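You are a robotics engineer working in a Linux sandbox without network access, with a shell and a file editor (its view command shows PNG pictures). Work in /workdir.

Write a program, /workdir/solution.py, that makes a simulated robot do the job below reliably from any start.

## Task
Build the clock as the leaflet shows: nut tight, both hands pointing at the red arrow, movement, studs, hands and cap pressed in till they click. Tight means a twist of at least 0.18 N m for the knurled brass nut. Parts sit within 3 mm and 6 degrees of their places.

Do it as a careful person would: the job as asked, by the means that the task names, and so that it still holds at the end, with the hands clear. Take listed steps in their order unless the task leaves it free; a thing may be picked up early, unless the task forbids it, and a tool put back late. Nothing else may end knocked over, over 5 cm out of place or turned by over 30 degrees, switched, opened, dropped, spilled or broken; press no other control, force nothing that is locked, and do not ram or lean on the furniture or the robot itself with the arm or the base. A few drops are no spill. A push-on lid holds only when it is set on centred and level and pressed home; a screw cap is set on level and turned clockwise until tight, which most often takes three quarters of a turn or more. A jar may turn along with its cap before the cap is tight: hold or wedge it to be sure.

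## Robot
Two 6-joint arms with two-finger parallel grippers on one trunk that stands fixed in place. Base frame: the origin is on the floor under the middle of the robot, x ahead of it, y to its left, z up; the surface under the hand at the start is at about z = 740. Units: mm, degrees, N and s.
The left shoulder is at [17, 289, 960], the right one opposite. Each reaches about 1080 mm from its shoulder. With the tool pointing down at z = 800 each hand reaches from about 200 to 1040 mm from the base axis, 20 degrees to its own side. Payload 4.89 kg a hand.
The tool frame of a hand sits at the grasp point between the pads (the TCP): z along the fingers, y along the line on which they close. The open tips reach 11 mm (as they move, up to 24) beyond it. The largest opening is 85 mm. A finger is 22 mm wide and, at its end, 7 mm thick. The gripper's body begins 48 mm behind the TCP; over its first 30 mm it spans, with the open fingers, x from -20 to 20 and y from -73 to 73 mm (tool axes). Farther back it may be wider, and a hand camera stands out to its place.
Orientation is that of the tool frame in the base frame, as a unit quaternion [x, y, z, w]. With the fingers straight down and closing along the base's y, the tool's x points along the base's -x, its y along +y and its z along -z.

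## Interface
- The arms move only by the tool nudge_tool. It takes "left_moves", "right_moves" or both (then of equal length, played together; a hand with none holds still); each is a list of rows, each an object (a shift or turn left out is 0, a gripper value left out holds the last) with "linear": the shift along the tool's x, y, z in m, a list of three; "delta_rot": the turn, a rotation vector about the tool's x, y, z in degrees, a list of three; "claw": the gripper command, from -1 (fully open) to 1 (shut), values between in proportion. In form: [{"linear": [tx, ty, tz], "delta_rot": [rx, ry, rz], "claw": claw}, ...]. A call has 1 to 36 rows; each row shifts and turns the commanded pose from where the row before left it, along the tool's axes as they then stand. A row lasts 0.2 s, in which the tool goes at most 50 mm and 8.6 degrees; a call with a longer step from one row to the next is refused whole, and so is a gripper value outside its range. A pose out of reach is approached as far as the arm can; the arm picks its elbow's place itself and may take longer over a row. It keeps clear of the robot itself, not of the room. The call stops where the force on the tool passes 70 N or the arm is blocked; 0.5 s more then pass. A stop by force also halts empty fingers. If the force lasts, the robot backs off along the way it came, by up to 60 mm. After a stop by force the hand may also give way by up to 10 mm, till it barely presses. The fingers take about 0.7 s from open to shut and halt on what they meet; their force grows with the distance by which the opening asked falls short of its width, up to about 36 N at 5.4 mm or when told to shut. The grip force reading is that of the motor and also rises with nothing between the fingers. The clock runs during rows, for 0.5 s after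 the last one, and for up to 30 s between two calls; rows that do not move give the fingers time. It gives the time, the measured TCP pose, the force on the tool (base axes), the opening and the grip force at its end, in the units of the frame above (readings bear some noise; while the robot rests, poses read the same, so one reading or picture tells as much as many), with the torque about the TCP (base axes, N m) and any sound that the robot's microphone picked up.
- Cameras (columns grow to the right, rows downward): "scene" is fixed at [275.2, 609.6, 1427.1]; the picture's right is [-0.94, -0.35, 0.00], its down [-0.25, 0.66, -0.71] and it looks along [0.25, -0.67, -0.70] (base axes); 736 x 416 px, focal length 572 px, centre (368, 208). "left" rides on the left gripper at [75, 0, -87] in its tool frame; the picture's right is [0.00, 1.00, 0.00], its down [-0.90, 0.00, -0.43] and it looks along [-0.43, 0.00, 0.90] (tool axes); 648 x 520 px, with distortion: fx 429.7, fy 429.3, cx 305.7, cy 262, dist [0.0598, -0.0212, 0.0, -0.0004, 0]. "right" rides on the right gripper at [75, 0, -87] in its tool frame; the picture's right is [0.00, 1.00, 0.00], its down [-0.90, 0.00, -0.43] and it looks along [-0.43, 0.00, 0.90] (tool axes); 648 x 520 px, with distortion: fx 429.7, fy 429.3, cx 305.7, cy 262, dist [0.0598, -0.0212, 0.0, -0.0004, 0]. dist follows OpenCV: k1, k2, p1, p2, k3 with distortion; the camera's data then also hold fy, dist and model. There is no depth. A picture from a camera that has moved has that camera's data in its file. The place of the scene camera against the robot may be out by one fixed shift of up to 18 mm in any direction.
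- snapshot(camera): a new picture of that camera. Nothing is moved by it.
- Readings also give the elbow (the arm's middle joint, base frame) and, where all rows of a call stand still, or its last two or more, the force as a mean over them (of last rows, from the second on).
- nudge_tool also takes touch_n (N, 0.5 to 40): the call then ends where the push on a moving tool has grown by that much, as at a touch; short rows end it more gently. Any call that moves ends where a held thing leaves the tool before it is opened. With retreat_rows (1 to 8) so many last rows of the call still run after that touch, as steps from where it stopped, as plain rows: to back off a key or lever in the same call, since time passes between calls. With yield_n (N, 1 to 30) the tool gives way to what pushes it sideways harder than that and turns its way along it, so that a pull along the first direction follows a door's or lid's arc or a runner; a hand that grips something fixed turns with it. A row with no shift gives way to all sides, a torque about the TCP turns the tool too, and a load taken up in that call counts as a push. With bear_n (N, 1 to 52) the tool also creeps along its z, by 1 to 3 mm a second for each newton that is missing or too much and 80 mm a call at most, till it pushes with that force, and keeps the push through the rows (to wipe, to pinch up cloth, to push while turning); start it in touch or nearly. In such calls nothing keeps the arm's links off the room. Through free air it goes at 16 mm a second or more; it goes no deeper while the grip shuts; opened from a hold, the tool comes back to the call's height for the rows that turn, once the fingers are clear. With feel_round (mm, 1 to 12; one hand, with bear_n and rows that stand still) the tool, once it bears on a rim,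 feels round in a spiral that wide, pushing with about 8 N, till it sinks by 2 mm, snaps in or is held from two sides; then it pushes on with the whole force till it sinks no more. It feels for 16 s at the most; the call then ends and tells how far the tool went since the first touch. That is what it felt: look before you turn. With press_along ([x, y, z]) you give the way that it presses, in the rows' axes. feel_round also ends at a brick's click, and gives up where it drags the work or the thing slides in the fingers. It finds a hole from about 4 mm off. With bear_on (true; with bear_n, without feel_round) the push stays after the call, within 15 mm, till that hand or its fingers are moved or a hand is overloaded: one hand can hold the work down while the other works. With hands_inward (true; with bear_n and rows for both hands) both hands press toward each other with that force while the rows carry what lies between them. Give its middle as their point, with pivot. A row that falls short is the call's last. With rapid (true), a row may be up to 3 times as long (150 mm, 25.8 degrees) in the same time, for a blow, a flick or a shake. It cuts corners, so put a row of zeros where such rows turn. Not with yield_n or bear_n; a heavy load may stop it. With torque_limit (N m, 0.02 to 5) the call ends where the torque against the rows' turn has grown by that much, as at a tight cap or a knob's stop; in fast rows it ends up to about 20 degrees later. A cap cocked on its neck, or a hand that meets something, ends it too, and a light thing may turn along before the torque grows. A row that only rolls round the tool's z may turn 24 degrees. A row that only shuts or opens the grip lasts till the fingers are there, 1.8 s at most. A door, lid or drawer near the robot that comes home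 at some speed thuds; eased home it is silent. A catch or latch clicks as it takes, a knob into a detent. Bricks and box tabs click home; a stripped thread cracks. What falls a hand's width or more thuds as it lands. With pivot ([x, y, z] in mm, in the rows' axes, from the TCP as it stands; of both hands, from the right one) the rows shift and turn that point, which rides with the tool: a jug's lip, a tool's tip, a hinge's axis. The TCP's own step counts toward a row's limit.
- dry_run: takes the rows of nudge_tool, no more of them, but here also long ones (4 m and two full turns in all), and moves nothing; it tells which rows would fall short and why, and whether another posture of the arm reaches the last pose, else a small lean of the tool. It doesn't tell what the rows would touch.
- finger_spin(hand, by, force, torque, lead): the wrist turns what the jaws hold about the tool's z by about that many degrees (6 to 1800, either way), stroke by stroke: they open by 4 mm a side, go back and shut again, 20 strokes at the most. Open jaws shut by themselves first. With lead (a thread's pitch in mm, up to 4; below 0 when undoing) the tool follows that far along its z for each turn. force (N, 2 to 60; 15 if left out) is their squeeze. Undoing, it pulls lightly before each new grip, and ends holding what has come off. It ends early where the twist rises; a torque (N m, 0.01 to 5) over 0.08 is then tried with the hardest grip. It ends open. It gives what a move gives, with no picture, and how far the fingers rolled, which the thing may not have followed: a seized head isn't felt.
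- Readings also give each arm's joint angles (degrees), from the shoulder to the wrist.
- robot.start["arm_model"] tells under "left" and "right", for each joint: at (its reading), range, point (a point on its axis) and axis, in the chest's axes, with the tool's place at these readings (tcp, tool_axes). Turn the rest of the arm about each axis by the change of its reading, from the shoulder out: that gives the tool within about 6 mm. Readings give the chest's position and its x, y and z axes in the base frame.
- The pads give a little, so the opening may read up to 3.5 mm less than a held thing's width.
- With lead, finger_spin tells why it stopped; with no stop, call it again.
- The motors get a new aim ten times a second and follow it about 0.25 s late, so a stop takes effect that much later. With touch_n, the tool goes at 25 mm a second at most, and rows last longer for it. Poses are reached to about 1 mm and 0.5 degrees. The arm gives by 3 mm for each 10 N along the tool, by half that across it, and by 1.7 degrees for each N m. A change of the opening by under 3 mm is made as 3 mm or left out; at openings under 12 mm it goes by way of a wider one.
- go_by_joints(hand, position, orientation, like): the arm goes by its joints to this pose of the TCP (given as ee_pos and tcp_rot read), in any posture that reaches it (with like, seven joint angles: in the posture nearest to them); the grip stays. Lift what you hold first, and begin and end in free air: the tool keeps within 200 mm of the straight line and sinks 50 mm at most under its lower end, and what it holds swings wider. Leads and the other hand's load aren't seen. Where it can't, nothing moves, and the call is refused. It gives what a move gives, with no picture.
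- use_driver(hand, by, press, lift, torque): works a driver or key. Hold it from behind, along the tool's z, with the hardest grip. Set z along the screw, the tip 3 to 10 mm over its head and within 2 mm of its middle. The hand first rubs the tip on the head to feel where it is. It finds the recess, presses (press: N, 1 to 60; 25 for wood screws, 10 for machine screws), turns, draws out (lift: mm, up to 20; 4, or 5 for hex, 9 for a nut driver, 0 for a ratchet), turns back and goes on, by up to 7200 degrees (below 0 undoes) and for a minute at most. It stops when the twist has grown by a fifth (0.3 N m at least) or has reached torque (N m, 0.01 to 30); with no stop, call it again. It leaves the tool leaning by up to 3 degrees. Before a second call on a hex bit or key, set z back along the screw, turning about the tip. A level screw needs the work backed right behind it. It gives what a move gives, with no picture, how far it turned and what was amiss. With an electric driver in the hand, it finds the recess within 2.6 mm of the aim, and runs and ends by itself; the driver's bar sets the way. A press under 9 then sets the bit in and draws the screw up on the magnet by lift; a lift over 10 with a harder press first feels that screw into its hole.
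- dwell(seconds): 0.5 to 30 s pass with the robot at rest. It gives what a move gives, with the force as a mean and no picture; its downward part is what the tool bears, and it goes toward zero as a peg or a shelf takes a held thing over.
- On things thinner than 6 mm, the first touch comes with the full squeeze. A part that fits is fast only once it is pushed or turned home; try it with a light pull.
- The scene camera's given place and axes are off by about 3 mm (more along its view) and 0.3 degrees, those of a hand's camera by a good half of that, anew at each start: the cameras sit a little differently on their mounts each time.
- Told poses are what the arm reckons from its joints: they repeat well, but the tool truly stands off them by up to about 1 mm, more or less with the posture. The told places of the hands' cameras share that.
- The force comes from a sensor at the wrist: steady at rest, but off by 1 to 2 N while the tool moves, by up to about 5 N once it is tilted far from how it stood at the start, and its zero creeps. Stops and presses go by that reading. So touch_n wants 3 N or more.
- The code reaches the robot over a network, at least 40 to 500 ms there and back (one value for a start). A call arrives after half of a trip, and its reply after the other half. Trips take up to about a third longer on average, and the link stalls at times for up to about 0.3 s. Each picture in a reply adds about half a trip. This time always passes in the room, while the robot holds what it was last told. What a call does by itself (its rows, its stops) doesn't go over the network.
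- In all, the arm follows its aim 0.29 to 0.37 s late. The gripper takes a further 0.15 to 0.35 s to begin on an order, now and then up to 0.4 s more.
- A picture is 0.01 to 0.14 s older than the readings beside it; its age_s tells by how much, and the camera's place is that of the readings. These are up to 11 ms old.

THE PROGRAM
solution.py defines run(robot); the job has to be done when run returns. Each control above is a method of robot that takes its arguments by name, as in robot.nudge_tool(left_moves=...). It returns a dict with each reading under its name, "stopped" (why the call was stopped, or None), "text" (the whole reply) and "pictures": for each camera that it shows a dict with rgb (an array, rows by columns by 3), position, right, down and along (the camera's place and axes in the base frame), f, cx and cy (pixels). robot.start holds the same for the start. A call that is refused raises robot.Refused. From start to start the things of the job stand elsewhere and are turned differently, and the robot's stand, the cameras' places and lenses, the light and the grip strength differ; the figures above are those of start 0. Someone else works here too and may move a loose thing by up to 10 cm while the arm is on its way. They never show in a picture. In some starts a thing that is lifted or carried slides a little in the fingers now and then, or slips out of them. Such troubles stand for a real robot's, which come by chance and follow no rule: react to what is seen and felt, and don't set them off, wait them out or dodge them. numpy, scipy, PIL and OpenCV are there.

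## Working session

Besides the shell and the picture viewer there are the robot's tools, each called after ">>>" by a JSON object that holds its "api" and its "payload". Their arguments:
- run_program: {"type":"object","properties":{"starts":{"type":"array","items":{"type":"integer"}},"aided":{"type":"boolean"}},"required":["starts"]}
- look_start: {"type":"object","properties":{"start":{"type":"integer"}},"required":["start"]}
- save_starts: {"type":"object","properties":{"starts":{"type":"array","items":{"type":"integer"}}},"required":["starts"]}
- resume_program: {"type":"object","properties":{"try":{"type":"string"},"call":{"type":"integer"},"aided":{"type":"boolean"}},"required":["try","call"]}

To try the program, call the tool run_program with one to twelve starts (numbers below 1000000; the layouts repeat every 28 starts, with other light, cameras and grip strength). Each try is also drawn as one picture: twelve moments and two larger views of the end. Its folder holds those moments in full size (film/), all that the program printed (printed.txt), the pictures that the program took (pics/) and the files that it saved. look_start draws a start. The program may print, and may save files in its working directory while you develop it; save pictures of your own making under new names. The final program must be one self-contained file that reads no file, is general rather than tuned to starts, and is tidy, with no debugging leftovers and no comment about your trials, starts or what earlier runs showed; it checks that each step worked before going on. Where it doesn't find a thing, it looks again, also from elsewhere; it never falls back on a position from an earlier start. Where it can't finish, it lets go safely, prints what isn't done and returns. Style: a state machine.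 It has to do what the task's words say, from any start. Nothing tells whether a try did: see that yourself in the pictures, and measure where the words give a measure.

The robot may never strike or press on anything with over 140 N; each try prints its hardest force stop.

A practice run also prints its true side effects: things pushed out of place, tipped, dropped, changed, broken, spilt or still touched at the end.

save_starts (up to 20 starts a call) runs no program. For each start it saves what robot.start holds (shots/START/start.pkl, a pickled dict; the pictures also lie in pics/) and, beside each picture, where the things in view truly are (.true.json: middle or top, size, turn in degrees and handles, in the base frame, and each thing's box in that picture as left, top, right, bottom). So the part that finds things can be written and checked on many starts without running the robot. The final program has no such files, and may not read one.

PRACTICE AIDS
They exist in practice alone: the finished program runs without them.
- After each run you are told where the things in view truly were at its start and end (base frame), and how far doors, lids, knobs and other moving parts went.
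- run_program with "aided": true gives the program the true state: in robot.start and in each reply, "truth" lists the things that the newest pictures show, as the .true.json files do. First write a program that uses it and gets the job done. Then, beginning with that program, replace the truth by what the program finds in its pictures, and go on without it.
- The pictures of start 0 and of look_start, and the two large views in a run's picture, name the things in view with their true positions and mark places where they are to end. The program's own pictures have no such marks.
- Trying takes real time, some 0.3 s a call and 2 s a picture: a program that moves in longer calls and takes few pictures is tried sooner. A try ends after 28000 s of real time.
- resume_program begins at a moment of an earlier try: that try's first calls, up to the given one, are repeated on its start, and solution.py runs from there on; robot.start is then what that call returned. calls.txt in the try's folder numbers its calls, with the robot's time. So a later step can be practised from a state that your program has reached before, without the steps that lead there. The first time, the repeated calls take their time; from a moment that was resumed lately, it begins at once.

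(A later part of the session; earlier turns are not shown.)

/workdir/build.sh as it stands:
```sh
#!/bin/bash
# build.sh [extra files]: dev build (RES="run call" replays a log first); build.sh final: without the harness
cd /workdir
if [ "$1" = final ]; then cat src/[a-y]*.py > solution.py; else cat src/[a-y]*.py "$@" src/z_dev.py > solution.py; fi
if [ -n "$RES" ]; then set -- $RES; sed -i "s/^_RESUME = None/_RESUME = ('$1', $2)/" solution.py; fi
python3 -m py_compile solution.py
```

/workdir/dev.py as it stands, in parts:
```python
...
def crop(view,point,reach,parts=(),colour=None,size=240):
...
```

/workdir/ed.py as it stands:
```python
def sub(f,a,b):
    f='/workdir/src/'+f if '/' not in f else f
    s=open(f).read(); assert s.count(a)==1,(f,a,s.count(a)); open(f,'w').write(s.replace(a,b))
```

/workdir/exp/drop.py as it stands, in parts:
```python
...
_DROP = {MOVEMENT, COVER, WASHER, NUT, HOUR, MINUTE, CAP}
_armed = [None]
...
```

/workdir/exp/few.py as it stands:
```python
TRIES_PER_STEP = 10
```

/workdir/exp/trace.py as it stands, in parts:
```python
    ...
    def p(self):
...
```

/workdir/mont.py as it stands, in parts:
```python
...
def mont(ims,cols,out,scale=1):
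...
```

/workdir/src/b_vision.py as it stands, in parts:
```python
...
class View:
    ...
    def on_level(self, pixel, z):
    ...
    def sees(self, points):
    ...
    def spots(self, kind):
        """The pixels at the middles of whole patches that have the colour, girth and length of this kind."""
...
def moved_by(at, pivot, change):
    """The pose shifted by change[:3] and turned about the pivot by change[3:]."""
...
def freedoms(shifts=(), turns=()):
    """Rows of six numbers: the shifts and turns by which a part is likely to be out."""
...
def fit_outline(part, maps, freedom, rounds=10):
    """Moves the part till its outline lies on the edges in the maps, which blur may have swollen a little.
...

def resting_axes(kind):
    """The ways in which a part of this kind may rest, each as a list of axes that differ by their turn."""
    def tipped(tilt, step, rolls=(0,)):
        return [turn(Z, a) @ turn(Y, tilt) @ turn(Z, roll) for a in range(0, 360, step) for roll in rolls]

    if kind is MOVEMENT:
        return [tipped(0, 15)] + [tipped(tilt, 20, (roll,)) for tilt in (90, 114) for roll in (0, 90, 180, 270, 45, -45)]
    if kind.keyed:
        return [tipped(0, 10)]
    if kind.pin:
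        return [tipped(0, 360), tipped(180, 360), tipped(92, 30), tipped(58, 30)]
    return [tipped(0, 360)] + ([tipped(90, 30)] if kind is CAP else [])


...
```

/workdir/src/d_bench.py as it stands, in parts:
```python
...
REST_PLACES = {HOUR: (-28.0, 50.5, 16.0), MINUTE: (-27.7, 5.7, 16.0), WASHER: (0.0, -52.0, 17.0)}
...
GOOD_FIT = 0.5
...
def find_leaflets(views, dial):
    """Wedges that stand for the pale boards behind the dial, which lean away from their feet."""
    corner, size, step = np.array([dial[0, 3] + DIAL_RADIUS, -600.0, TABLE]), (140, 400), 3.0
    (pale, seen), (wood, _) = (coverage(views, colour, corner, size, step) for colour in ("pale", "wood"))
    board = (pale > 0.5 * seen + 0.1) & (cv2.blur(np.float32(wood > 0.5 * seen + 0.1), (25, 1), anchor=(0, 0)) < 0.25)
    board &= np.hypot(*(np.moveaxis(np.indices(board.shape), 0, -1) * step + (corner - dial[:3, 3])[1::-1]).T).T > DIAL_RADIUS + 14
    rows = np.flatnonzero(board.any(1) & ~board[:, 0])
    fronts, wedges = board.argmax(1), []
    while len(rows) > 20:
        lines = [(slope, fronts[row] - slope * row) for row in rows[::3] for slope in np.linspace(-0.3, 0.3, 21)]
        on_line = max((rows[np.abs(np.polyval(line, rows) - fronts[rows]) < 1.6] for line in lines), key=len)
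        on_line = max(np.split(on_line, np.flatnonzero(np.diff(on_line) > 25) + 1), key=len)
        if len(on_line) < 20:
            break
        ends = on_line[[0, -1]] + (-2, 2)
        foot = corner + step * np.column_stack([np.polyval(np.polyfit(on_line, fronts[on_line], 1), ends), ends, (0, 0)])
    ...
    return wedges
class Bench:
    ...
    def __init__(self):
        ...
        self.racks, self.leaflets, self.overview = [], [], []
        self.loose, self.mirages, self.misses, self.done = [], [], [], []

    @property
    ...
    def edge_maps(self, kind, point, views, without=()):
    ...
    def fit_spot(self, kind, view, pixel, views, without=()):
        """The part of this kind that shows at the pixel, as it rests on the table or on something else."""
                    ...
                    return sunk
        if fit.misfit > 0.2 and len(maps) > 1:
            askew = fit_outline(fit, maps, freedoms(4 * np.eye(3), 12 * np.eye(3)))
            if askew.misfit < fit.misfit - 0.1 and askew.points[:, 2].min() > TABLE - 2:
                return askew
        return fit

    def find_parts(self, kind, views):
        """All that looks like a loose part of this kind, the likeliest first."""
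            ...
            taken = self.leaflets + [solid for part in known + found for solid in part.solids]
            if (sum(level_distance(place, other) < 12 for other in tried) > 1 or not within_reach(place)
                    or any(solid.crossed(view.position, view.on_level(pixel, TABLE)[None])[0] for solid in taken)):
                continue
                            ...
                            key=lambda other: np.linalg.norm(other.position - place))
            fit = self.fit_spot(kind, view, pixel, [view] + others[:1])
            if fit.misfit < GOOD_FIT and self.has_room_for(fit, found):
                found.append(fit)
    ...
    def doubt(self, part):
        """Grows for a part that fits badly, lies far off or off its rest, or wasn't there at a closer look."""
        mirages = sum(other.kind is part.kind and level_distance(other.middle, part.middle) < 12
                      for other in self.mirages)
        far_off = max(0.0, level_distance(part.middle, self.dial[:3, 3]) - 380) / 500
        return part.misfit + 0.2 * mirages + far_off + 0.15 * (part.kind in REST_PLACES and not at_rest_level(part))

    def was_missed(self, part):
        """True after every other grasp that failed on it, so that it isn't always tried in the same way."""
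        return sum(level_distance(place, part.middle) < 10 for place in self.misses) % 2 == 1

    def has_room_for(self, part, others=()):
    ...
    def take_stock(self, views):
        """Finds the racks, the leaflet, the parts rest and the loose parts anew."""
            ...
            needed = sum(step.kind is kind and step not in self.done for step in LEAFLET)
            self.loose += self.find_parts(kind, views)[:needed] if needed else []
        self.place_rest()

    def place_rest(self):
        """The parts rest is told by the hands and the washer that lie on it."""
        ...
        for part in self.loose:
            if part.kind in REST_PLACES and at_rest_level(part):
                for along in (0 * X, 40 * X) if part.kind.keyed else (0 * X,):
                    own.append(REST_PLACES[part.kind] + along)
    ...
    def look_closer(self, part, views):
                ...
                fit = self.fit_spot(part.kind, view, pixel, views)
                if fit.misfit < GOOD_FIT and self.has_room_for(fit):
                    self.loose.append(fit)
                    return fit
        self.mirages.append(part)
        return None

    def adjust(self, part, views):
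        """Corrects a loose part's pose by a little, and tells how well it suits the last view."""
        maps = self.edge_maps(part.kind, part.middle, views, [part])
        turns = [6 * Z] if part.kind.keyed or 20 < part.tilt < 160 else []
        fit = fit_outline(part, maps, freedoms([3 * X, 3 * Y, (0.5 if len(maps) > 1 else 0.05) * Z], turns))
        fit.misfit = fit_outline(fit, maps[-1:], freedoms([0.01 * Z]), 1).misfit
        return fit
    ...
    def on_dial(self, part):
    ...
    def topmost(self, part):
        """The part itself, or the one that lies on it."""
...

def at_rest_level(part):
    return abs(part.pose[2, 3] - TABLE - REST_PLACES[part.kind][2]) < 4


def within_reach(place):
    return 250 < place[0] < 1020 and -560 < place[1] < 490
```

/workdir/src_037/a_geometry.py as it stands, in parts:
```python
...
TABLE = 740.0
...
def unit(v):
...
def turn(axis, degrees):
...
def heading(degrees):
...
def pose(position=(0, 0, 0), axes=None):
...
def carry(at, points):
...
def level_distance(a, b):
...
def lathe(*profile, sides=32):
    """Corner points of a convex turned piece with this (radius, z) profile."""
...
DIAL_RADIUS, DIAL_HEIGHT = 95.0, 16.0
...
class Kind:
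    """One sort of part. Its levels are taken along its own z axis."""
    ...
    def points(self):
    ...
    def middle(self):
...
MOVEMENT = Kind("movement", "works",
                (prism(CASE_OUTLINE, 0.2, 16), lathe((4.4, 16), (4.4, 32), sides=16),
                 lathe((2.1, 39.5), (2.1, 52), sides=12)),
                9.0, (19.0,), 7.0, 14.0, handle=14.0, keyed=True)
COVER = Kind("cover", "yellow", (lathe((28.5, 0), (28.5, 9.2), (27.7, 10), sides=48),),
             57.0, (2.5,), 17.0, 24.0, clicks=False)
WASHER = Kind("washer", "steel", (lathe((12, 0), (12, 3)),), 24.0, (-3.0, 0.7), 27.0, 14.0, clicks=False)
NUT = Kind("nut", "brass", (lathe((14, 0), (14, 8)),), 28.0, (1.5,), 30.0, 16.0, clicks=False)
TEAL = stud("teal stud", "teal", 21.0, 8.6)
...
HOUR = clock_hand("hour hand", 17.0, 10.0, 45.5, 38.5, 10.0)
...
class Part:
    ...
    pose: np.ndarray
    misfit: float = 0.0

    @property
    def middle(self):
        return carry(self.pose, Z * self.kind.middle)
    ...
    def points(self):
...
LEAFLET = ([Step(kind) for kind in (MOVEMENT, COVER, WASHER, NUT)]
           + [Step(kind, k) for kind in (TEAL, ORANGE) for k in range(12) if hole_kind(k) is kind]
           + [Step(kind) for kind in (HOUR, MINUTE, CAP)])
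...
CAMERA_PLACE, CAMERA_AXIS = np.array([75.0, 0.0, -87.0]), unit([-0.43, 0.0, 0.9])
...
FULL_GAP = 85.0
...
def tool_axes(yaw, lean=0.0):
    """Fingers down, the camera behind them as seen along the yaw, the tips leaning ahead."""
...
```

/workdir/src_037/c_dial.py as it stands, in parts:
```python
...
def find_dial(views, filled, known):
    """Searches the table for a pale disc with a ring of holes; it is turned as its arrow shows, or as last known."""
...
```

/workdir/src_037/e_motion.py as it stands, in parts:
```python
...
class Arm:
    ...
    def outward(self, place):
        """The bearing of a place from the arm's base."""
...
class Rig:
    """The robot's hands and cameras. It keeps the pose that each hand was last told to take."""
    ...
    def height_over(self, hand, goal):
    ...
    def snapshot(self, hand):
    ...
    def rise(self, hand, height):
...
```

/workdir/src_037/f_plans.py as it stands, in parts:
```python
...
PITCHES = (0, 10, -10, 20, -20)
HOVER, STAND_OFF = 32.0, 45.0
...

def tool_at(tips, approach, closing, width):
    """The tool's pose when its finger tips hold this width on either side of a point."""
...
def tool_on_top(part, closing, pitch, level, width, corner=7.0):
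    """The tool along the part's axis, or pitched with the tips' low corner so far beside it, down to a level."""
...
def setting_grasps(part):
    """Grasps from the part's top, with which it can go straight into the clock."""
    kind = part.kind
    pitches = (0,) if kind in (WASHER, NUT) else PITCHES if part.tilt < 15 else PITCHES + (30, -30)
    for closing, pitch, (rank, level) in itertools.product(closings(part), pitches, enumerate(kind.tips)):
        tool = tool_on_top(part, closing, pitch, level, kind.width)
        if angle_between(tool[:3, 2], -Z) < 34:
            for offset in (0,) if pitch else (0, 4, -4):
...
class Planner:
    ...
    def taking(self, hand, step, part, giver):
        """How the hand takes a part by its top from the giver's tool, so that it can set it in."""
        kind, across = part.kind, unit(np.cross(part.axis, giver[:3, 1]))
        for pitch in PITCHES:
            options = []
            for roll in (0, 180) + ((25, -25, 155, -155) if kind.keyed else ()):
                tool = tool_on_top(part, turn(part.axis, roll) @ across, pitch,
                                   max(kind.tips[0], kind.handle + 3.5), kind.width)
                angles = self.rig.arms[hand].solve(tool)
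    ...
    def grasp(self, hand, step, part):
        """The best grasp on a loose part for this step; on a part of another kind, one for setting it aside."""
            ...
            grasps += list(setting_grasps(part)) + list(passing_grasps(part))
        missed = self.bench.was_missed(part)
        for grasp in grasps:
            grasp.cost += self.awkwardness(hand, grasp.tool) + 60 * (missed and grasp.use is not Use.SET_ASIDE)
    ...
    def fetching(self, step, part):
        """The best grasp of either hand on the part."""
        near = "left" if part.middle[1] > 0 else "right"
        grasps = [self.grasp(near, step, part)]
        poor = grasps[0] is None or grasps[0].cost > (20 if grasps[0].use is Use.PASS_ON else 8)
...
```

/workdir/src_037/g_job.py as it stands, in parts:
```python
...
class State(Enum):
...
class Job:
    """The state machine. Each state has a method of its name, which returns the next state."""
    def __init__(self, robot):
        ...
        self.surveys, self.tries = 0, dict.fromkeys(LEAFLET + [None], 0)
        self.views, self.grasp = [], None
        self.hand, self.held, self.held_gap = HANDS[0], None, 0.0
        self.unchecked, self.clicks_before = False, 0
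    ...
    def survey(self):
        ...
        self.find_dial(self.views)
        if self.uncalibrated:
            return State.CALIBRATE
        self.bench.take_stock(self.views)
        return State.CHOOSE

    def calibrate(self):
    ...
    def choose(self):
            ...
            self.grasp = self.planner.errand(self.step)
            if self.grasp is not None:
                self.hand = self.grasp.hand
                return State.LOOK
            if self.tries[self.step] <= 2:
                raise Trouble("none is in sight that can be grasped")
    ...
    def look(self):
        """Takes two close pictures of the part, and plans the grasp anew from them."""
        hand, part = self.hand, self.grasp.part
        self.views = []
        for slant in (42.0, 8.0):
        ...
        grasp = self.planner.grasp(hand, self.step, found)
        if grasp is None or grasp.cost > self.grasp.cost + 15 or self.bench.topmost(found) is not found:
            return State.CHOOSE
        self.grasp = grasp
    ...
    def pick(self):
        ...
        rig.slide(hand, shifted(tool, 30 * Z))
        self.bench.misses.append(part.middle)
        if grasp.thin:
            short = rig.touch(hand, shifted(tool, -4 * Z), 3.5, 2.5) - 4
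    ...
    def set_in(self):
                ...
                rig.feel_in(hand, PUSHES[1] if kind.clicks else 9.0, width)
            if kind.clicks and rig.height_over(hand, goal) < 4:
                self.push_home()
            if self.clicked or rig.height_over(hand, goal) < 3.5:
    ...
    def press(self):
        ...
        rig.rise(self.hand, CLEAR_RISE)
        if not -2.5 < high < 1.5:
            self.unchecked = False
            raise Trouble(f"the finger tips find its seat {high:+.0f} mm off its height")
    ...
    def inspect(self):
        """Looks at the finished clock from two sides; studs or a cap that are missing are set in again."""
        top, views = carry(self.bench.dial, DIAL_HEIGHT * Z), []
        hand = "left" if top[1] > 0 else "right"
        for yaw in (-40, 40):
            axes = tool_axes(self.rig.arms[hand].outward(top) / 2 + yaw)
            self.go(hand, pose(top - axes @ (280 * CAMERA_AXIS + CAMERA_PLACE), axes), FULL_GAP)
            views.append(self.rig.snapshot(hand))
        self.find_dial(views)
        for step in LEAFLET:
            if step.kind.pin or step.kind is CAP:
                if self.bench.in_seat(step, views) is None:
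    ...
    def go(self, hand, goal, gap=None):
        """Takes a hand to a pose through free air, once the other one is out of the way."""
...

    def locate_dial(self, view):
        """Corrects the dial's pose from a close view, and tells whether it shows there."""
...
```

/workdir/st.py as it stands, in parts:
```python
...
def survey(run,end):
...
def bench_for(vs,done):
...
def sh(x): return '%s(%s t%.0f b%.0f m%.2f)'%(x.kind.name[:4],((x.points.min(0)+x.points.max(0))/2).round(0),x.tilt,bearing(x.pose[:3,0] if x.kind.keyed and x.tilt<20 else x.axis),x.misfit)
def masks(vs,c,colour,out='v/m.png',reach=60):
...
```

```bash
cd /workdir; cat >> ed.py <<'EOF'
def anyf(a,b):
    import os
    fs=[f for f in sorted(os.listdir('/workdir/src')) if f.endswith('.py') and a in open('/workdir/src/'+f).read()]
    assert len(fs)==1,(a,fs); sub(fs[0],a,b)
EOF
cat > t2.py <<'EOF'
from ed import *
anyf('''    board &= np.hypot(*(np.moveaxis(np.indices(board.shape), 0, -1) * step + (corner - dial[:3, 3])[1::-1]).T).T > DIAL_RADIUS + 14
''','''    ys, xs = np.indices(board.shape) * step
    board &= np.hypot(corner[0] + xs - dial[0, 3], corner[1] + ys - dial[1, 3]) > DIAL_RADIUS + 14
''')
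anyf('''        self.loose, self.mirages, self.misses, self.done = [], [], [], []
''','''        self.loose, self.done = [], []
        self.misses = []    # parts that weren't there at a closer look, or that the fingers didn't get
''')
anyf('''        if fit.misfit > 0.2 and len(maps) > 1:
            askew = fit_outline(fit, maps, freedoms(4 * np.eye(3), 12 * np.eye(3)))
            if askew.misfit < fit.misfit - 0.1 and askew.points[:, 2].min() > TABLE - 2:
                return askew
        return fit
''','''        return leaning_fit(fit, maps)
''')
anyf('''def resting_axes(kind):''','''def leaning_fit(part, maps):
    """The fitted part itself, unless it suits two views clearly better when it leans on something."""
    if part.misfit < 0.2 or len(maps) < 2:
        return part
    leans = [0 * Z] + [30 * heading(a) for a in range(0, 360, 60) if part.kind is WASHER]
    guesses = [Part(part.kind, moved_by(part.pose, part.middle, np.r_[0, 0, 0, lean])) for lean in leans]
    fit = min((fit_outline(guess, maps, freedoms(4 * np.eye(3), 12 * np.eye(3))) for guess in guesses),
              key=lambda fit: fit.misfit)
    return fit if fit.misfit < part.misfit - 0.1 and fit.points[:, 2].min() > TABLE - 2 else part


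def resting_axes(kind):''')
anyf('''            fit = self.fit_spot(kind, view, pixel, [view] + others[:1])
''','''            fit = self.fit_spot(kind, view, pixel, [view] + (others[again:] or others)[:1])
''')
anyf('''            if (sum(level_distance(place, other) < 12 for other in tried) > 1 or not within_reach(place)
''','''            again = sum(level_distance(place, other) < 12 for other in tried)
            if (again > 1 or not within_reach(place)
''')
anyf('''        """Grows for a part that fits badly, lies far off or off its rest, or wasn't there at a closer look."""
        mirages = sum(other.kind is part.kind and level_distance(other.middle, part.middle) < 12
                      for other in self.mirages)
        far_off = max(0.0, level_distance(part.middle, self.dial[:3, 3]) - 380) / 500
        return part.misfit + 0.2 * mirages + far_off + 0.15 * (part.kind in REST_PLACES and not at_rest_level(part))

    def was_missed(self, part):
        """True after every other grasp that failed on it, so that it isn't always tried in the same way."""
        return sum(level_distance(place, part.middle) < 10 for place in self.misses) % 2 == 1
''','''        """Grows for a part that fits badly, lies far off or off its rest, or has been missed before."""
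        far_off = max(0.0, level_distance(part.middle, self.dial[:3, 3]) - 380) / 500
        off_rest = part.kind in REST_PLACES and not self.on_rest(part)
        return part.misfit + far_off + 0.2 * off_rest + 0.2 * self.times_missed(part)

    def times_missed(self, part):
        return sum(other.kind is part.kind and level_distance(other.middle, part.middle) < 10 for other in self.misses)

    def on_rest(self, part):
        """Whether a hand or the washer lies in its place on the parts rest, as far as that is known."""
        place = REST_PLACES[part.kind]
        return (abs(part.pose[2, 3] - TABLE - place[2]) < 4 and part.tilt < 6 and not self.on_dial(part)
                and (self.rest is None or level_distance(part.pose[:3, 3], carry(self.rest, place)) < 12))
''')
anyf('''            self.loose += self.find_parts(kind, views)[:needed] if needed else []
        self.place_rest()
''','''            self.loose += self.find_parts(kind, views)[:needed] if needed else []
            self.place_rest()
''')
anyf('''            if part.kind in REST_PLACES and at_rest_level(part):
''','''            if part.kind in REST_PLACES and self.on_rest(part):
''')
anyf('''def at_rest_level(part):
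    return abs(part.pose[2, 3] - TABLE - REST_PLACES[part.kind][2]) < 4


''','')
anyf('''                if fit.misfit < GOOD_FIT and self.has_room_for(fit):
                    self.loose.append(fit)
                    return fit
        self.mirages.append(part)
        return None
''','''                if fit.misfit < GOOD_FIT and self.has_room_for(fit):
                    break
        else:
            # Its patch may have run together with a shadow or a neighbour.
            fit = leaning_fit(self.adjust(part, views), self.edge_maps(part.kind, part.middle, views))
        if fit.misfit > GOOD_FIT or not self.has_room_for(fit):
            self.misses.append(part)
            return None
        fit.examined = True
        self.loose.append(fit)
        return fit
''')
anyf('''    misfit: float = 0.0

''','''    misfit: float = 0.0
    examined: bool = False      # seen from close by

''')
anyf('''        missed = self.bench.was_missed(part)
''','''        missed = self.bench.times_missed(part) % 2      # then it is tried in another way
''')
anyf('''    kind = part.kind
    pitches = (0,) if kind in (WASHER, NUT) else PITCHES if part.tilt < 15 else PITCHES + (30, -30)
''','''    kind = part.kind
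    if part.tilt > 6 and not kind.pin:
        return
    pitches = (0,) if kind in (WASHER, NUT) else PITCHES if part.tilt < 15 else PITCHES + (30, -30)
''')
anyf('''        near = "left" if part.middle[1] > 0 else "right"
''','''        near = nearer_hand(part.middle)
''')
anyf('''def tool_at(tips, approach, closing, width):''','''def nearer_hand(place):
    return "left" if place[1] > 0 else "right"


def tool_at(tips, approach, closing, width):''')
anyf('''        self.bench.misses.append(part.middle)
''','''        self.bench.misses.append(part)
''')
anyf('''        self.views, self.grasp = [], None
''','''        self.views, self.part, self.grasp = [], None, None
''')
anyf('''            if self.grasp is not None:
                self.hand = self.grasp.hand
                return State.LOOK
''','''            unsure = (part for part in self.bench.loose if part.kind is self.step.kind and not part.examined)
            self.part = self.grasp.part if self.grasp else next(unsure, None)
            if self.part is not None:
                self.hand = self.grasp.hand if self.grasp else nearer_hand(self.part.middle)
                return State.LOOK
''')
anyf('''        hand, part = self.hand, self.grasp.part
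''','''        hand, part = self.hand, self.part
''')
anyf('''        if grasp is None or grasp.cost > self.grasp.cost + 15 or self.bench.topmost(found) is not found:
''','''        if not (grasp and self.grasp) or grasp.cost > self.grasp.cost + 15 or self.bench.topmost(found) is not found:
''')
anyf('''        if self.uncalibrated:
            return State.CALIBRATE
        self.bench.take_stock(self.views)
''','''        if self.uncalibrated:
            return State.CALIBRATE
        self.views += self.look_at_dial()
        self.bench.take_stock(self.views)
''')
anyf('''        top, views = carry(self.bench.dial, DIAL_HEIGHT * Z), []
        hand = "left" if top[1] > 0 else "right"
        for yaw in (-40, 40):
            axes = tool_axes(self.rig.arms[hand].outward(top) / 2 + yaw)
            self.go(hand, pose(top - axes @ (280 * CAMERA_AXIS + CAMERA_PLACE), axes), FULL_GAP)
            views.append(self.rig.snapshot(hand))
        self.find_dial(views)
        for step in LEAFLET:
''','''        views = self.look_at_dial()
        for step in LEAFLET:
''')
anyf('''    def locate_dial(self, view):''','''    def look_at_dial(self):
        """Takes pictures of the whole dial from two sides, and finds it anew in them."""
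        top, views = carry(self.bench.dial, DIAL_HEIGHT * Z), []
        hand = nearer_hand(top)
        for yaw in (-40, 40):
            axes = tool_axes(self.rig.arms[hand].outward(top) / 2 + yaw)
            self.go(hand, pose(top - axes @ (280 * CAMERA_AXIS + CAMERA_PLACE), axes), FULL_GAP)
            views.append(self.rig.snapshot(hand))
        self.find_dial(views)
        return views

    def locate_dial(self, view):''')
anyf('''        """Looks at the finished clock from two sides; studs or a cap that are missing are set in again."""''','''        """Looks the finished clock over; studs or a cap that are missing are set in again."""''')
anyf('''        if not -2.5 < high < 1.5:
''','''        if not -min(2.5, step.kind.middle) < high < 1.5:
''')
anyf('''            if kind.clicks and rig.height_over(hand, goal) < 4:
''','''            if kind is NUT and rig.height_over(hand, goal) < -4:
                # Upside down, the nut slides over its thread; passing it on turns it over.
                rig.rise(hand, step.entry + 25)
                self.held = Part(kind, self.held.pose @ pose(kind.top * Z, turn(X, 180)))
                return State.HAND_OVER
            if kind.clicks and rig.height_over(hand, goal) < 4:
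''')
anyf('''NUT = Kind("nut", "brass", (lathe((14, 0), (14, 8)),), 28.0, (1.5,), 30.0, 16.0, clicks=False)''','''NUT = Kind("nut", "brass", (lathe((14, 0), (14, 8)),), 28.0, (1.5,), 30.0, 16.0, clicks=False)''')
anyf('''                                   max(kind.tips[0], kind.handle + 3.5), kind.width)''','''                                   level, kind.width)''')
anyf('''        kind, across = part.kind, unit(np.cross(part.axis, giver[:3, 1]))
''','''        kind, across = part.kind, unit(np.cross(part.axis, giver[:3, 1]))
        level = kind.tips[0] if kind.handle is None else max(kind.tips[0], kind.handle + 3.5)
''')
anyf('''                tool = tool_on_top(part, turn(part.axis, roll) @ across, pitch,
                                   level, kind.width)''','''                tool = tool_on_top(part, turn(part.axis, roll) @ across, pitch, level, kind.width)''')
EOF
python3 t2.py; sed -n '/def look_closer/,/def adjust/p' src/d_bench.py; cat > t.py <<'EOF'
from st import *
import sys
cases=[('037_start0',175,2,'washer'),('037_start4',189,2,'washer'),('037_start7',154,2,'washer'),('037_start13',117,1,'washer'),('037_start13',187,3,'nut'),('037_start1',334,4,'hour'),('037_start11',298,4,'hour')]
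import re
for s in (0,1,2,4,7,9,11,13):
    n=open(f'runs/036_start{s}/notes.txt').read()
    m=re.search(r'washer: it slipped.*?\[(\d+)\]    take_stock',n,re.S)
    if m: cases.append((f'036_start{s}',int(m[1]),2,'washer'))
for run,end,done,name in cases[int(sys.argv[1])::2]:
    vs=survey(run,end); b=bench_for(vs,done); t=time.time(); b.take_stock(vs)
    tr=[(t_['centre'],t_['tilt']) for v in vs for t_ in v.truth or [] if name in t_['name']][:1]
    print(run,[sh(p) for p in b.loose if name in p.kind.name],tr,'rest',b.rest is not None,'%.0fs'%(time.time()-t),flush=True)
EOF
(python3 t.py 0 > /tmp/a.txt 2>&1 & python3 t.py 1 > /tmp/b.txt 2>&1; wait); cat /tmp/a.txt /tmp/b.txt
```

```text
    def look_closer(self, part, views):
        """Fits a loose part anew in views that were taken of it, or forgets it where it has gone."""
        view = views[-1]
        spots = sorted(view.spots(part.kind), key=lambda pixel: np.linalg.norm(pixel - view.project(part.middle)))
        self.loose.remove(part)
        for pixel in spots[:2]:
            if level_distance(view.on_level(pixel, part.middle[2]), part.middle) < 30:
                fit = self.fit_spot(part.kind, view, pixel, views)
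                if fit.misfit < GOOD_FIT and self.has_room_for(fit):
                    break
        else:
            # Its patch may have run together with a shadow or a neighbour.
            fit = leaning_fit(self.adjust(part, views), self.edge_maps(part.kind, part.middle, views))
        if fit.misfit > GOOD_FIT or not self.has_room_for(fit):
            self.misses.append(part)
            return None
        fit.examined = True
        self.loose.append(fit)
        return fit

    def adjust(self, part, views):
037_start0 ['wash([ 730. -281.  750.] t0 b0 m0.05)'] [([731.0, -282.0, 749.0], 180)] rest True 17s
037_start7 ['wash([ 746. -149.  746.] t2 b-158 m0.09)'] [([746.0, -150.0, 746.0], 22)] rest True 18s
037_start13 ['nut([763. -73. 754.] t14 b-49 m0.17)', 'minu([ 798. -274.  760.] t0 b-14 m0.14)'] [] rest True 7s
037_start11 ['hour([636. -59. 760.] t0 b127 m0.06)'] [] rest True 7s
036_start2 ['wash([ 704. -124.  758.] t0 b0 m0.04)'] [([704.0, -124.0, 757.0], 0)] rest True 15s
036_start9 ['wash([ 777. -228.  759.] t0 b0 m0.03)'] [([777.0, -228.0, 760.0], 18)] rest True 15s
037_start4 ['wash([ 680. -193.  750.] t0 b0 m0.06)'] [([681.0, -193.0, 749.0], 0)] rest True 17s
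037_start13 ['wash([ 783. -330.  759.] t0 b0 m0.14)'] [([785.0, -330.0, 758.0], 0)] rest True 16s
037_start1 ['hour([ 642. -103.  744.] t0 b24 m0.36)'] [] rest True 7s
036_start0 [] [([715.0, -293.0, 759.0], 55)] rest True 18s
036_start4 ['wash([647. -42. 759.] t0 b0 m0.03)'] [([648.0, -42.0, 757.0], 180)] rest True 16s
```

```bash
cd /workdir; cat > t2.py <<'EOF'
from ed import *
anyf('''    leans = [0 * Z] + [30 * heading(a) for a in range(0, 360, 60) if part.kind is WASHER]
''','''    leans = [0 * Z] + [30 * part.pose[:3, :3] @ way for way in (X, -X, Y, -Y) if not part.kind.pin]
''')
EOF
python3 t2.py; cat > t2.py <<'EOF'
from st import *
import re
vs=survey('037_start1',334); b=bench_for(vs,4); b.take_stock(vs); P=[p for p in b.loose if p.kind is HOUR]; print([sh(p) for p in P])
ims=[crop(v,P[0].middle,55,P,size=260) for v in sorted((v for v in vs if v.sees(P[0].middle)),key=lambda v:np.linalg.norm(v.position-P[0].middle))[1:3]]
n=open(f'runs/036_start0/notes.txt').read(); end=int(re.search(r'washer: it slipped.*?\[(\d+)\]    take_stock',n,re.S)[1])
vs=survey('036_start0',end); b=bench_for(vs,2); b.take_stock(vs); c=np.array([715,-293,759.])
ims+=masks(vs,c,'steel',reach=30)
for v in vs:
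    for px in v.spots(WASHER):
        pl=v.on_level(px,TABLE+12)
        if level_distance(pl,c)<25:
            print('spot',pl,v.position,[sh(b.fit_spot(WASHER,v,px,[v,o])) for o in vs if o is not v and o.sees(pl)],sh(b.fit_spot(WASHER,v,px,[v])))
mont(ims,5,'v/m.png')
EOF
python3 t2.py
```

```text
['hour([ 638. -101.  754.] t28 b-157 m0.07)']
```

View /workdir/v/m.png

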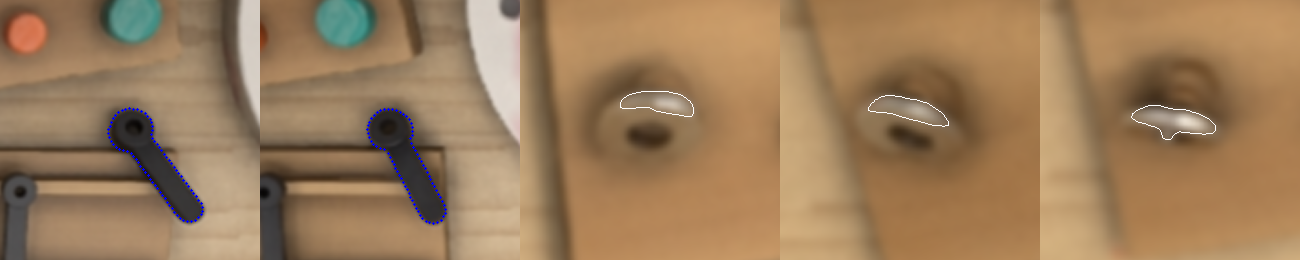

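```bash
cd /workdir; cat > exp/lift.py <<'EOF'

# ---- practice only: the drop comes at the lift instead
Job.set_in = _set_in
_pick, _rise, _picking = Job.pick, Rig.rise, [None]
def _dpick(self):
    _picking[0] = self.grasp.part.kind
    try: return _pick(self)
    finally: _picking[0] = None
def _drise(self, hand, height):
    if height == STAND_OFF and _picking[0] in _DROP:
        _DROP.discard(_picking[0]); _armed[0] = hand
    return _rise(self, hand, height)
Job.pick, Rig.rise = _dpick, _drise
_DROP -= {COVER, MOVEMENT}
EOF
./build.sh exp/drop.py exp/lift.py exp/trace.py exp/few.py
```

```text
(no output)
```

>>> {"api": "run_program", "payload": {"starts": [3,5,8,10,13,16,20,27], "aided": true}}

```text
start 3: the program ran to its end; ended at 776 s after 401 calls; force stops 0; side effects: none; picture: runs/038_start3/film.png
truly, at the start (base frame, mm): marbled clock dial middle [768.0, 24.0, 748.0], turned -85.0 degrees; yellow centre cover middle [908.0, 386.0, 745.0], turned -36.0 degrees; steel washer middle [830.0, -276.0, 758.0], turned -91.0 degrees; small orange stud middle [614.0, 303.0, 748.0], turned -171.0 degrees; large teal stud middle [691.0, 230.0, 760.0], turned -90.0 degrees; small orange stud middle [657.0, 177.0, 748.0], turned 89.0 degrees; small orange stud middle [733.0, 272.0, 760.0], turned -90.0 degrees; small orange stud middle [768.0, 258.0, 748.0], turned 34.0 degrees; large teal stud middle [733.0, 188.0, 760.0], turned -90.0 degrees; small orange stud middle [624.0, -78.0, 748.0], turned -146.0 degrees; small orange stud middle [601.0, -154.0, 748.0], turned 79.0 degrees; large teal stud middle [586.0, -208.0, 750.0], turned -99.0 degrees; large teal stud middle [725.0, -116.0, 760.0], turned -87.0 degrees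; small orange stud middle [727.0, -158.0, 760.0], turned -87.0 degrees; small orange stud middle [734.0, -249.0, 750.0], turned -178.0 degrees; clock movement middle [857.0, 204.0, 758.0], turned -30.0 degrees
truly, at the end (base frame, mm): marbled clock dial middle [767.0, 23.0, 748.0], turned -85.0 degrees; yellow centre cover middle [767.0, 24.0, 762.0], turned -61.0 degrees; steel washer middle [768.0, 23.0, 769.0], turned -90.0 degrees; small orange stud middle [614.0, 303.0, 748.0], turned -171.0 degrees; large teal stud middle [691.0, 230.0, 760.0], turned -90.0 degrees; small orange stud middle [657.0, 177.0, 748.0], turned 89.0 degrees; small orange stud middle [733.0, 272.0, 760.0], turned -90.0 degrees; small orange stud middle [768.0, 258.0, 748.0], turned 34.0 degrees; large teal stud middle [733.0, 188.0, 760.0], turned -90.0 degrees; small orange stud middle [624.0, -78.0, 748.0], turned -146.0 degrees; small orange stud middle [601.0, -154.0, 748.0], turned 79.0 degrees; large teal stud middle [586.0, -208.0, 750.0], turned -99.0 degrees; large teal stud middle [725.0, -116.0, 760.0], turned -87.0 degrees; small orange stud middle [727.0, -158.0, 760.0], turned -87.0 degrees; small orange stud middle [734.0, -249.0, 750.0], turned -178.0 degrees; knurled brass nut middle [767.0, 23.0, 774.0], turned 22.0 degrees
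real time 1151 s, cpu 129 s

start 5: the program ran to its end; ended at 769 s after 430 calls; force stops 0; side effects: none; picture: runs/038_start5/film.png
truly, at the start (base frame, mm): marbled clock dial middle [486.0, -8.0, 748.0], turned -84.0 degrees; yellow centre cover middle [761.0, 210.0, 745.0], turned -36.0 degrees; steel washer middle [751.0, -242.0, 758.0], turned -90.0 degrees; small orange stud middle [563.0, 272.0, 748.0], turned 64.0 degrees; large teal stud middle [528.0, 203.0, 750.0], turned 73.0 degrees; small orange stud middle [591.0, 138.0, 760.0], turned -90.0 degrees; small orange stud middle [686.0, 289.0, 748.0], turned -137.0 degrees; small orange stud middle [633.0, 180.0, 760.0], turned -90.0 degrees; large teal stud middle [798.0, 8.0, 750.0], turned -76.0 degrees; small orange stud middle [554.0, -160.0, 748.0], turned -100.0 degrees; small orange stud middle [556.0, -224.0, 748.0], turned 35.0 degrees; large teal stud middle [480.0, -176.0, 750.0], turned -73.0 degrees; large teal stud middle [691.0, -53.0, 750.0], turned -170.0 degrees; small orange stud middle [665.0, -216.0, 750.0], turned 111.0 degrees; small orange stud middle [672.0, -304.0, 750.0], turned -88.0 degrees; clock movement middle [633.0, 9.0, 758.0], turned 53.0 degrees
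truly, at the end (base frame, mm): marbled clock dial middle [485.0, -8.0, 748.0], turned -85.0 degrees; yellow centre cover middle [485.0, -7.0, 762.0], turned -62.0 degrees; small orange stud middle [563.0, 272.0, 748.0], turned 64.0 degrees; large teal stud middle [528.0, 203.0, 750.0], turned 73.0 degrees; small orange stud middle [591.0, 138.0, 760.0], turned -90.0 degrees; small orange stud middle [686.0, 289.0, 748.0], turned -137.0 degrees; small orange stud middle [633.0, 180.0, 760.0], turned -90.0 degrees; large teal stud middle [798.0, 8.0, 750.0], turned -76.0 degrees; small orange stud middle [554.0, -160.0, 748.0], turned -100.0 degrees; small orange stud middle [556.0, -224.0, 748.0], turned 35.0 degrees; large teal stud middle [480.0, -176.0, 750.0], turned -73.0 degrees; large teal stud middle [691.0, -53.0, 750.0], turned -170.0 degrees; small orange stud middle [665.0, -216.0, 750.0], turned 111.0 degrees; small orange stud middle [672.0, -304.0, 750.0], turned -88.0 degrees; knurled brass nut middle [485.0, -8.0, 774.0], turned -153.0 degrees; short hour hand middle [504.0, -6.0, 782.0], turned -85.0 degrees
real time 1212 s, cpu 176 s

start 8: the program ran to its end; ended at 826 s after 397 calls; force stops 0; side effects: none; picture: runs/038_start8/film.png
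truly, at the start (base frame, mm): marbled clock dial middle [670.0, 23.0, 748.0], turned -175.0 degrees; yellow centre cover middle [842.0, 22.0, 745.0], turned -39.0 degrees; steel washer middle [875.0, -219.0, 758.0], turned -87.0 degrees; small orange stud middle [607.0, 302.0, 748.0], turned 174.0 degrees; large teal stud middle [633.0, 226.0, 760.0], turned -91.0 degrees; small orange stud middle [632.0, 184.0, 760.0], turned -91.0 degrees; small orange stud middle [755.0, 322.0, 748.0], turned 84.0 degrees; small orange stud middle [788.0, 239.0, 748.0], turned -162.0 degrees; large teal stud middle [800.0, 194.0, 750.0], turned -110.0 degrees; small orange stud middle [617.0, -122.0, 748.0], turned -165.0 degrees; small orange stud middle [612.0, -165.0, 748.0], turned -72.0 degrees; large teal stud middle [690.0, -203.0, 760.0], turned -92.0 degrees; large teal stud middle [774.0, -116.0, 750.0], turned -91.0 degrees; small orange stud middle [733.0, -162.0, 760.0], turned -92.0 degrees; small orange stud middle [771.0, -250.0, 750.0], turned 47.0 degrees; clock movement middle [849.0, 113.0, 758.0], turned 115.0 degrees
truly, at the end (base frame, mm): marbled clock dial middle [669.0, 24.0, 748.0], turned -175.0 degrees; yellow centre cover middle [669.0, 23.0, 762.0], turned -35.0 degrees; small orange stud middle [607.0, 302.0, 748.0], turned 174.0 degrees; large teal stud middle [633.0, 226.0, 760.0], turned -91.0 degrees; small orange stud middle [632.0, 184.0, 760.0], turned -91.0 degrees; small orange stud middle [755.0, 322.0, 748.0], turned 84.0 degrees; small orange stud middle [788.0, 239.0, 748.0], turned -162.0 degrees; large teal stud middle [800.0, 194.0, 750.0], turned -110.0 degrees; small orange stud middle [617.0, -122.0, 748.0], turned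 -165.0 degrees; small orange stud middle [612.0, -165.0, 748.0], turned -72.0 degrees; large teal stud middle [690.0, -203.0, 760.0], turned -92.0 degrees; large teal stud middle [774.0, -116.0, 750.0], turned -91.0 degrees; small orange stud middle [733.0, -162.0, 760.0], turned -92.0 degrees; small orange stud middle [771.0, -250.0, 750.0], turned 47.0 degrees; knurled brass nut middle [669.0, 24.0, 774.0], turned 115.0 degrees; short hour hand middle [671.0, 5.0, 782.0], turned -176.0 degrees
real time 1241 s, cpu 131 s

start 10: the program ran to its end; ended at 816 s after 430 calls; force stops 0; side effects: none; picture: runs/038_start10/film.png
truly, at the start (base frame, mm): marbled clock dial middle [605.0, 32.0, 748.0], turned -92.0 degrees; yellow centre cover middle [755.0, 88.0, 745.0], turned 177.0 degrees; steel washer middle [722.0, -244.0, 758.0], turned -100.0 degrees; small orange stud middle [487.0, 323.0, 748.0], turned -130.0 degrees; large teal stud middle [398.0, 175.0, 750.0], turned 134.0 degrees; small orange stud middle [455.0, 190.0, 748.0], turned -43.0 degrees; small orange stud middle [629.0, 294.0, 748.0], turned -50.0 degrees; small orange stud middle [583.0, 230.0, 760.0], turned -90.0 degrees; large teal stud middle [583.0, 188.0, 760.0], turned -90.0 degrees; small orange stud middle [492.0, -99.0, 748.0], turned 102.0 degrees; small orange stud middle [485.0, -142.0, 750.0], turned 153.0 degrees; large teal stud middle [453.0, -104.0, 750.0], turned -37.0 degrees; large teal stud middle [583.0, -93.0, 750.0], turned 6.0 degrees; small orange stud middle [613.0, -180.0, 748.0], turned -165.0 degrees; small orange stud middle [613.0, -261.0, 748.0], turned -14.0 degrees; clock movement middle [679.0, 178.0, 758.0], turned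 139.0 degrees
truly, at the end (base frame, mm): marbled clock dial middle [605.0, 32.0, 748.0], turned -92.0 degrees; yellow centre cover middle [605.0, 33.0, 762.0], turned 174.0 degrees; small orange stud middle [487.0, 323.0, 748.0], turned -130.0 degrees; large teal stud middle [398.0, 175.0, 750.0], turned 134.0 degrees; small orange stud middle [455.0, 190.0, 748.0], turned -43.0 degrees; small orange stud middle [629.0, 294.0, 748.0], turned -50.0 degrees; small orange stud middle [583.0, 230.0, 760.0], turned -90.0 degrees; large teal stud middle [583.0, 188.0, 760.0], turned -90.0 degrees; small orange stud middle [492.0, -99.0, 748.0], turned 102.0 degrees; small orange stud middle [485.0, -142.0, 750.0], turned 153.0 degrees; large teal stud middle [453.0, -104.0, 750.0], turned -37.0 degrees; large teal stud middle [583.0, -93.0, 750.0], turned 6.0 degrees; small orange stud middle [613.0, -180.0, 748.0], turned -165.0 degrees; small orange stud middle [613.0, -261.0, 748.0], turned -14.0 degrees; knurled brass nut middle [605.0, 32.0, 774.0], turned -54.0 degrees; short hour hand middle [624.0, 32.0, 782.0], turned -92.0 degrees
real time 1271 s, cpu 189 s

start 13: the program ran to its end; ended at 787 s after 399 calls; force stops 0; side effects: none; picture: runs/038_start13/film.png
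truly, at the start (base frame, mm): marbled clock dial middle [804.0, -40.0, 748.0], turned 179.0 degrees; yellow centre cover middle [802.0, 235.0, 745.0], turned 134.0 degrees; steel washer middle [785.0, -330.0, 758.0], turned -104.0 degrees; small orange stud middle [639.0, 280.0, 748.0], turned 161.0 degrees; large teal stud middle [517.0, 108.0, 750.0], turned 161.0 degrees; small orange stud middle [588.0, 141.0, 748.0], turned 97.0 degrees; small orange stud middle [668.0, 259.0, 748.0], turned 120.0 degrees; small orange stud middle [722.0, 168.0, 748.0], turned -59.0 degrees; large teal stud middle [683.0, 138.0, 760.0], turned -90.0 degrees; small orange stud middle [572.0, -188.0, 750.0], turned 175.0 degrees; small orange stud middle [625.0, -263.0, 760.0], turned -88.0 degrees; large teal stud middle [535.0, -151.0, 750.0], turned 168.0 degrees; large teal stud middle [661.0, -77.0, 750.0], turned 70.0 degrees; small orange stud middle [667.0, -262.0, 760.0], turned -88.0 degrees; small orange stud middle [668.0, -304.0, 760.0], turned -88.0 degrees; clock movement middle [654.0, 24.0, 758.0], turned -46.0 degrees
truly, at the end (base frame, mm): marbled clock dial middle [803.0, -40.0, 748.0], turned 179.0 degrees; yellow centre cover middle [803.0, -40.0, 762.0], turned 117.0 degrees; small orange stud middle [639.0, 280.0, 748.0], turned 161.0 degrees; large teal stud middle [517.0, 108.0, 750.0], turned 161.0 degrees; small orange stud middle [588.0, 141.0, 748.0], turned 97.0 degrees; small orange stud middle [668.0, 259.0, 748.0], turned 120.0 degrees; small orange stud middle [722.0, 168.0, 748.0], turned -59.0 degrees; large teal stud middle [683.0, 138.0, 760.0], turned -90.0 degrees; small orange stud middle [572.0, -188.0, 750.0], turned 175.0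 degrees; small orange stud middle [625.0, -263.0, 760.0], turned -88.0 degrees; large teal stud middle [535.0, -151.0, 750.0], turned 168.0 degrees; large teal stud middle [661.0, -77.0, 750.0], turned 70.0 degrees; small orange stud middle [667.0, -262.0, 760.0], turned -88.0 degrees; small orange stud middle [668.0, -304.0, 760.0], turned -88.0 degrees; knurled brass nut middle [803.0, -40.0, 774.0], turned 21.0 degrees; short hour hand middle [802.0, -59.0, 782.0], turned 178.0 degrees
real time 1241 s, cpu 126 s

start 16: the program ran to its end; ended at 752 s after 377 calls; force stops 0; side effects: none; picture: runs/038_start16/film.png
truly, at the start (base frame, mm): marbled clock dial middle [834.0, -37.0, 748.0], turned -96.0 degrees; yellow centre cover middle [837.0, 180.0, 745.0], turned 30.0 degrees; steel washer middle [856.0, -288.0, 758.0], turned -90.0 degrees; small orange stud middle [603.0, 217.0, 748.0], turned -151.0 degrees; large teal stud middle [606.0, 171.0, 750.0], turned -115.0 degrees; small orange stud middle [645.0, 28.0, 748.0], turned -56.0 degrees; small orange stud middle [715.0, 272.0, 760.0], turned -66.0 degrees; small orange stud middle [732.0, 233.0, 760.0], turned -66.0 degrees; large teal stud middle [749.0, 195.0, 760.0], turned -66.0 degrees; small orange stud middle [637.0, -128.0, 748.0], turned -38.0 degrees; small orange stud middle [609.0, -235.0, 748.0], turned 25.0 degrees; large teal stud middle [656.0, -251.0, 750.0], turned 89.0 degrees; large teal stud middle [737.0, -181.0, 760.0], turned -91.0 degrees; small orange stud middle [737.0, -223.0, 760.0], turned -91.0 degrees; small orange stud middle [690.0, -362.0, 750.0], turned -73.0 degrees; clock movement middle [733.0, 107.0, 766.0], turned -71.0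 degrees
truly, at the end (base frame, mm): marbled clock dial middle [834.0, -36.0, 748.0], turned -96.0 degrees; yellow centre cover middle [835.0, -36.0, 762.0], turned 24.0 degrees; small orange stud middle [603.0, 217.0, 748.0], turned -151.0 degrees; large teal stud middle [606.0, 171.0, 750.0], turned -115.0 degrees; small orange stud middle [645.0, 28.0, 748.0], turned -56.0 degrees; small orange stud middle [715.0, 272.0, 760.0], turned -66.0 degrees; small orange stud middle [732.0, 233.0, 760.0], turned -66.0 degrees; large teal stud middle [749.0, 195.0, 760.0], turned -66.0 degrees; small orange stud middle [637.0, -128.0, 748.0], turned -38.0 degrees; small orange stud middle [609.0, -235.0, 748.0], turned 25.0 degrees; large teal stud middle [656.0, -251.0, 750.0], turned 89.0 degrees; large teal stud middle [737.0, -181.0, 760.0], turned -91.0 degrees; small orange stud middle [737.0, -223.0, 760.0], turned -91.0 degrees; small orange stud middle [690.0, -362.0, 750.0], turned -73.0 degrees; clock movement middle [834.0, -36.0, 773.0], turned -96.0 degrees; knurled brass nut middle [834.0, -36.0, 774.0], turned -3.0 degrees
real time 1166 s, cpu 122 s

start 20: the program ran to its end; ended at 825 s after 403 calls; force stops 0; side effects: none; picture: runs/038_start20/film.png
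truly, at the start (base frame, mm): marbled clock dial middle [794.0, 26.0, 748.0], turned 81.0 degrees; yellow centre cover middle [691.0, 359.0, 745.0], turned 111.0 degrees; steel washer middle [835.0, -233.0, 758.0], turned -99.0 degrees; small orange stud middle [653.0, 322.0, 748.0], turned -103.0 degrees; large teal stud middle [552.0, 267.0, 750.0], turned -87.0 degrees; small orange stud middle [640.0, 208.0, 748.0], turned -99.0 degrees; small orange stud middle [752.0, 312.0, 748.0], turned -85.0 degrees; small orange stud middle [732.0, 223.0, 760.0], turned -88.0 degrees; large teal stud middle [733.0, 181.0, 760.0], turned -88.0 degrees; small orange stud middle [618.0, -112.0, 748.0], turned -148.0 degrees; small orange stud middle [653.0, -155.0, 750.0], turned 12.0 degrees; large teal stud middle [615.0, -231.0, 750.0], turned -24.0 degrees; large teal stud middle [733.0, -128.0, 760.0], turned -90.0 degrees; small orange stud middle [733.0, -170.0, 760.0], turned -90.0 degrees; small orange stud middle [733.0, -212.0, 760.0], turned -90.0 degrees; clock movement middle [839.0, 215.0, 758.0], turned 134.0 degrees
truly, at the end (base frame, mm): marbled clock dial middle [794.0, 25.0, 748.0], turned 81.0 degrees; yellow centre cover middle [794.0, 25.0, 762.0], turned 101.0 degrees; small orange stud middle [653.0, 322.0, 748.0], turned -103.0 degrees; large teal stud middle [552.0, 267.0, 750.0], turned -87.0 degrees; small orange stud middle [640.0, 208.0, 748.0], turned -99.0 degrees; small orange stud middle [752.0, 312.0, 748.0], turned -85.0 degrees; small orange stud middle [732.0, 223.0, 760.0], turned -88.0 degrees; large teal stud middle [733.0, 181.0, 760.0], turned -88.0 degrees; small orange stud middle [618.0, -112.0, 748.0], turned -148.0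 degrees; small orange stud middle [653.0, -155.0, 750.0], turned 12.0 degrees; large teal stud middle [615.0, -231.0, 750.0], turned -24.0 degrees; large teal stud middle [733.0, -128.0, 760.0], turned -90.0 degrees; small orange stud middle [733.0, -170.0, 760.0], turned -90.0 degrees; small orange stud middle [733.0, -212.0, 760.0], turned -90.0 degrees; knurled brass nut middle [794.0, 25.0, 774.0], turned 7.0 degrees; short hour hand middle [775.0, 27.0, 782.0], turned 84.0 degrees
real time 1270 s, cpu 138 s

start 27: the program ran to its end; ended at 723 s after 397 calls; force stops 0; side effects: none; picture: runs/038_start27/film.png
truly, at the start (base frame, mm): marbled clock dial middle [816.0, -75.0, 748.0], turned 92.0 degrees; yellow centre cover middle [839.0, 243.0, 745.0], turned -139.0 degrees; steel washer middle [849.0, -321.0, 758.0], turned -88.0 degrees; small orange stud middle [650.0, 235.0, 748.0], turned 162.0 degrees; large teal stud middle [686.0, 168.0, 760.0], turned -84.0 degrees; small orange stud middle [644.0, -2.0, 748.0], turned 83.0 degrees; small orange stud middle [724.0, 213.0, 760.0], turned -84.0 degrees; small orange stud middle [728.0, 172.0, 760.0], turned -84.0 degrees; large teal stud middle [621.0, -45.0, 750.0], turned 44.0 degrees; small orange stud middle [600.0, -210.0, 748.0], turned 97.0 degrees; small orange stud middle [645.0, -249.0, 748.0], turned 11.0 degrees; large teal stud middle [569.0, -333.0, 750.0], turned 163.0 degrees; large teal stud middle [741.0, -227.0, 760.0], turned -92.0 degrees; small orange stud middle [740.0, -269.0, 760.0], turned -92.0 degrees; small orange stud middle [700.0, -348.0, 750.0], turned 167.0 degrees; clock movement middle [856.0, 96.0, 758.0], turned 157.0 degrees
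truly, at the end (base frame, mm): marbled clock dial middle [816.0, -75.0, 748.0], turned 92.0 degrees; yellow centre cover middle [817.0, -74.0, 762.0], turned -151.0 degrees; small orange stud middle [650.0, 235.0, 748.0], turned 162.0 degrees; large teal stud middle [686.0, 168.0, 760.0], turned -84.0 degrees; small orange stud middle [644.0, -2.0, 748.0], turned 83.0 degrees; small orange stud middle [724.0, 213.0, 760.0], turned -84.0 degrees; small orange stud middle [728.0, 172.0, 760.0], turned -84.0 degrees; large teal stud middle [621.0, -45.0, 750.0], turned 44.0 degrees; small orange stud middle [645.0, -249.0, 748.0], turned 11.0 degrees; large teal stud middle [569.0, -333.0, 750.0], turned 163.0 degrees; large teal stud middle [741.0, -227.0, 760.0], turned -92.0 degrees; small orange stud middle [740.0, -269.0, 760.0], turned -92.0 degrees; small orange stud middle [700.0, -348.0, 750.0], turned 167.0 degrees; clock movement middle [816.0, -75.0, 773.0], turned 92.0 degrees; knurled brass nut middle [816.0, -75.0, 774.0], turned 56.0 degrees; short hour hand middle [798.0, -76.0, 782.0], turned 94.0 degrees
real time 1119 s, cpu 135 s
```

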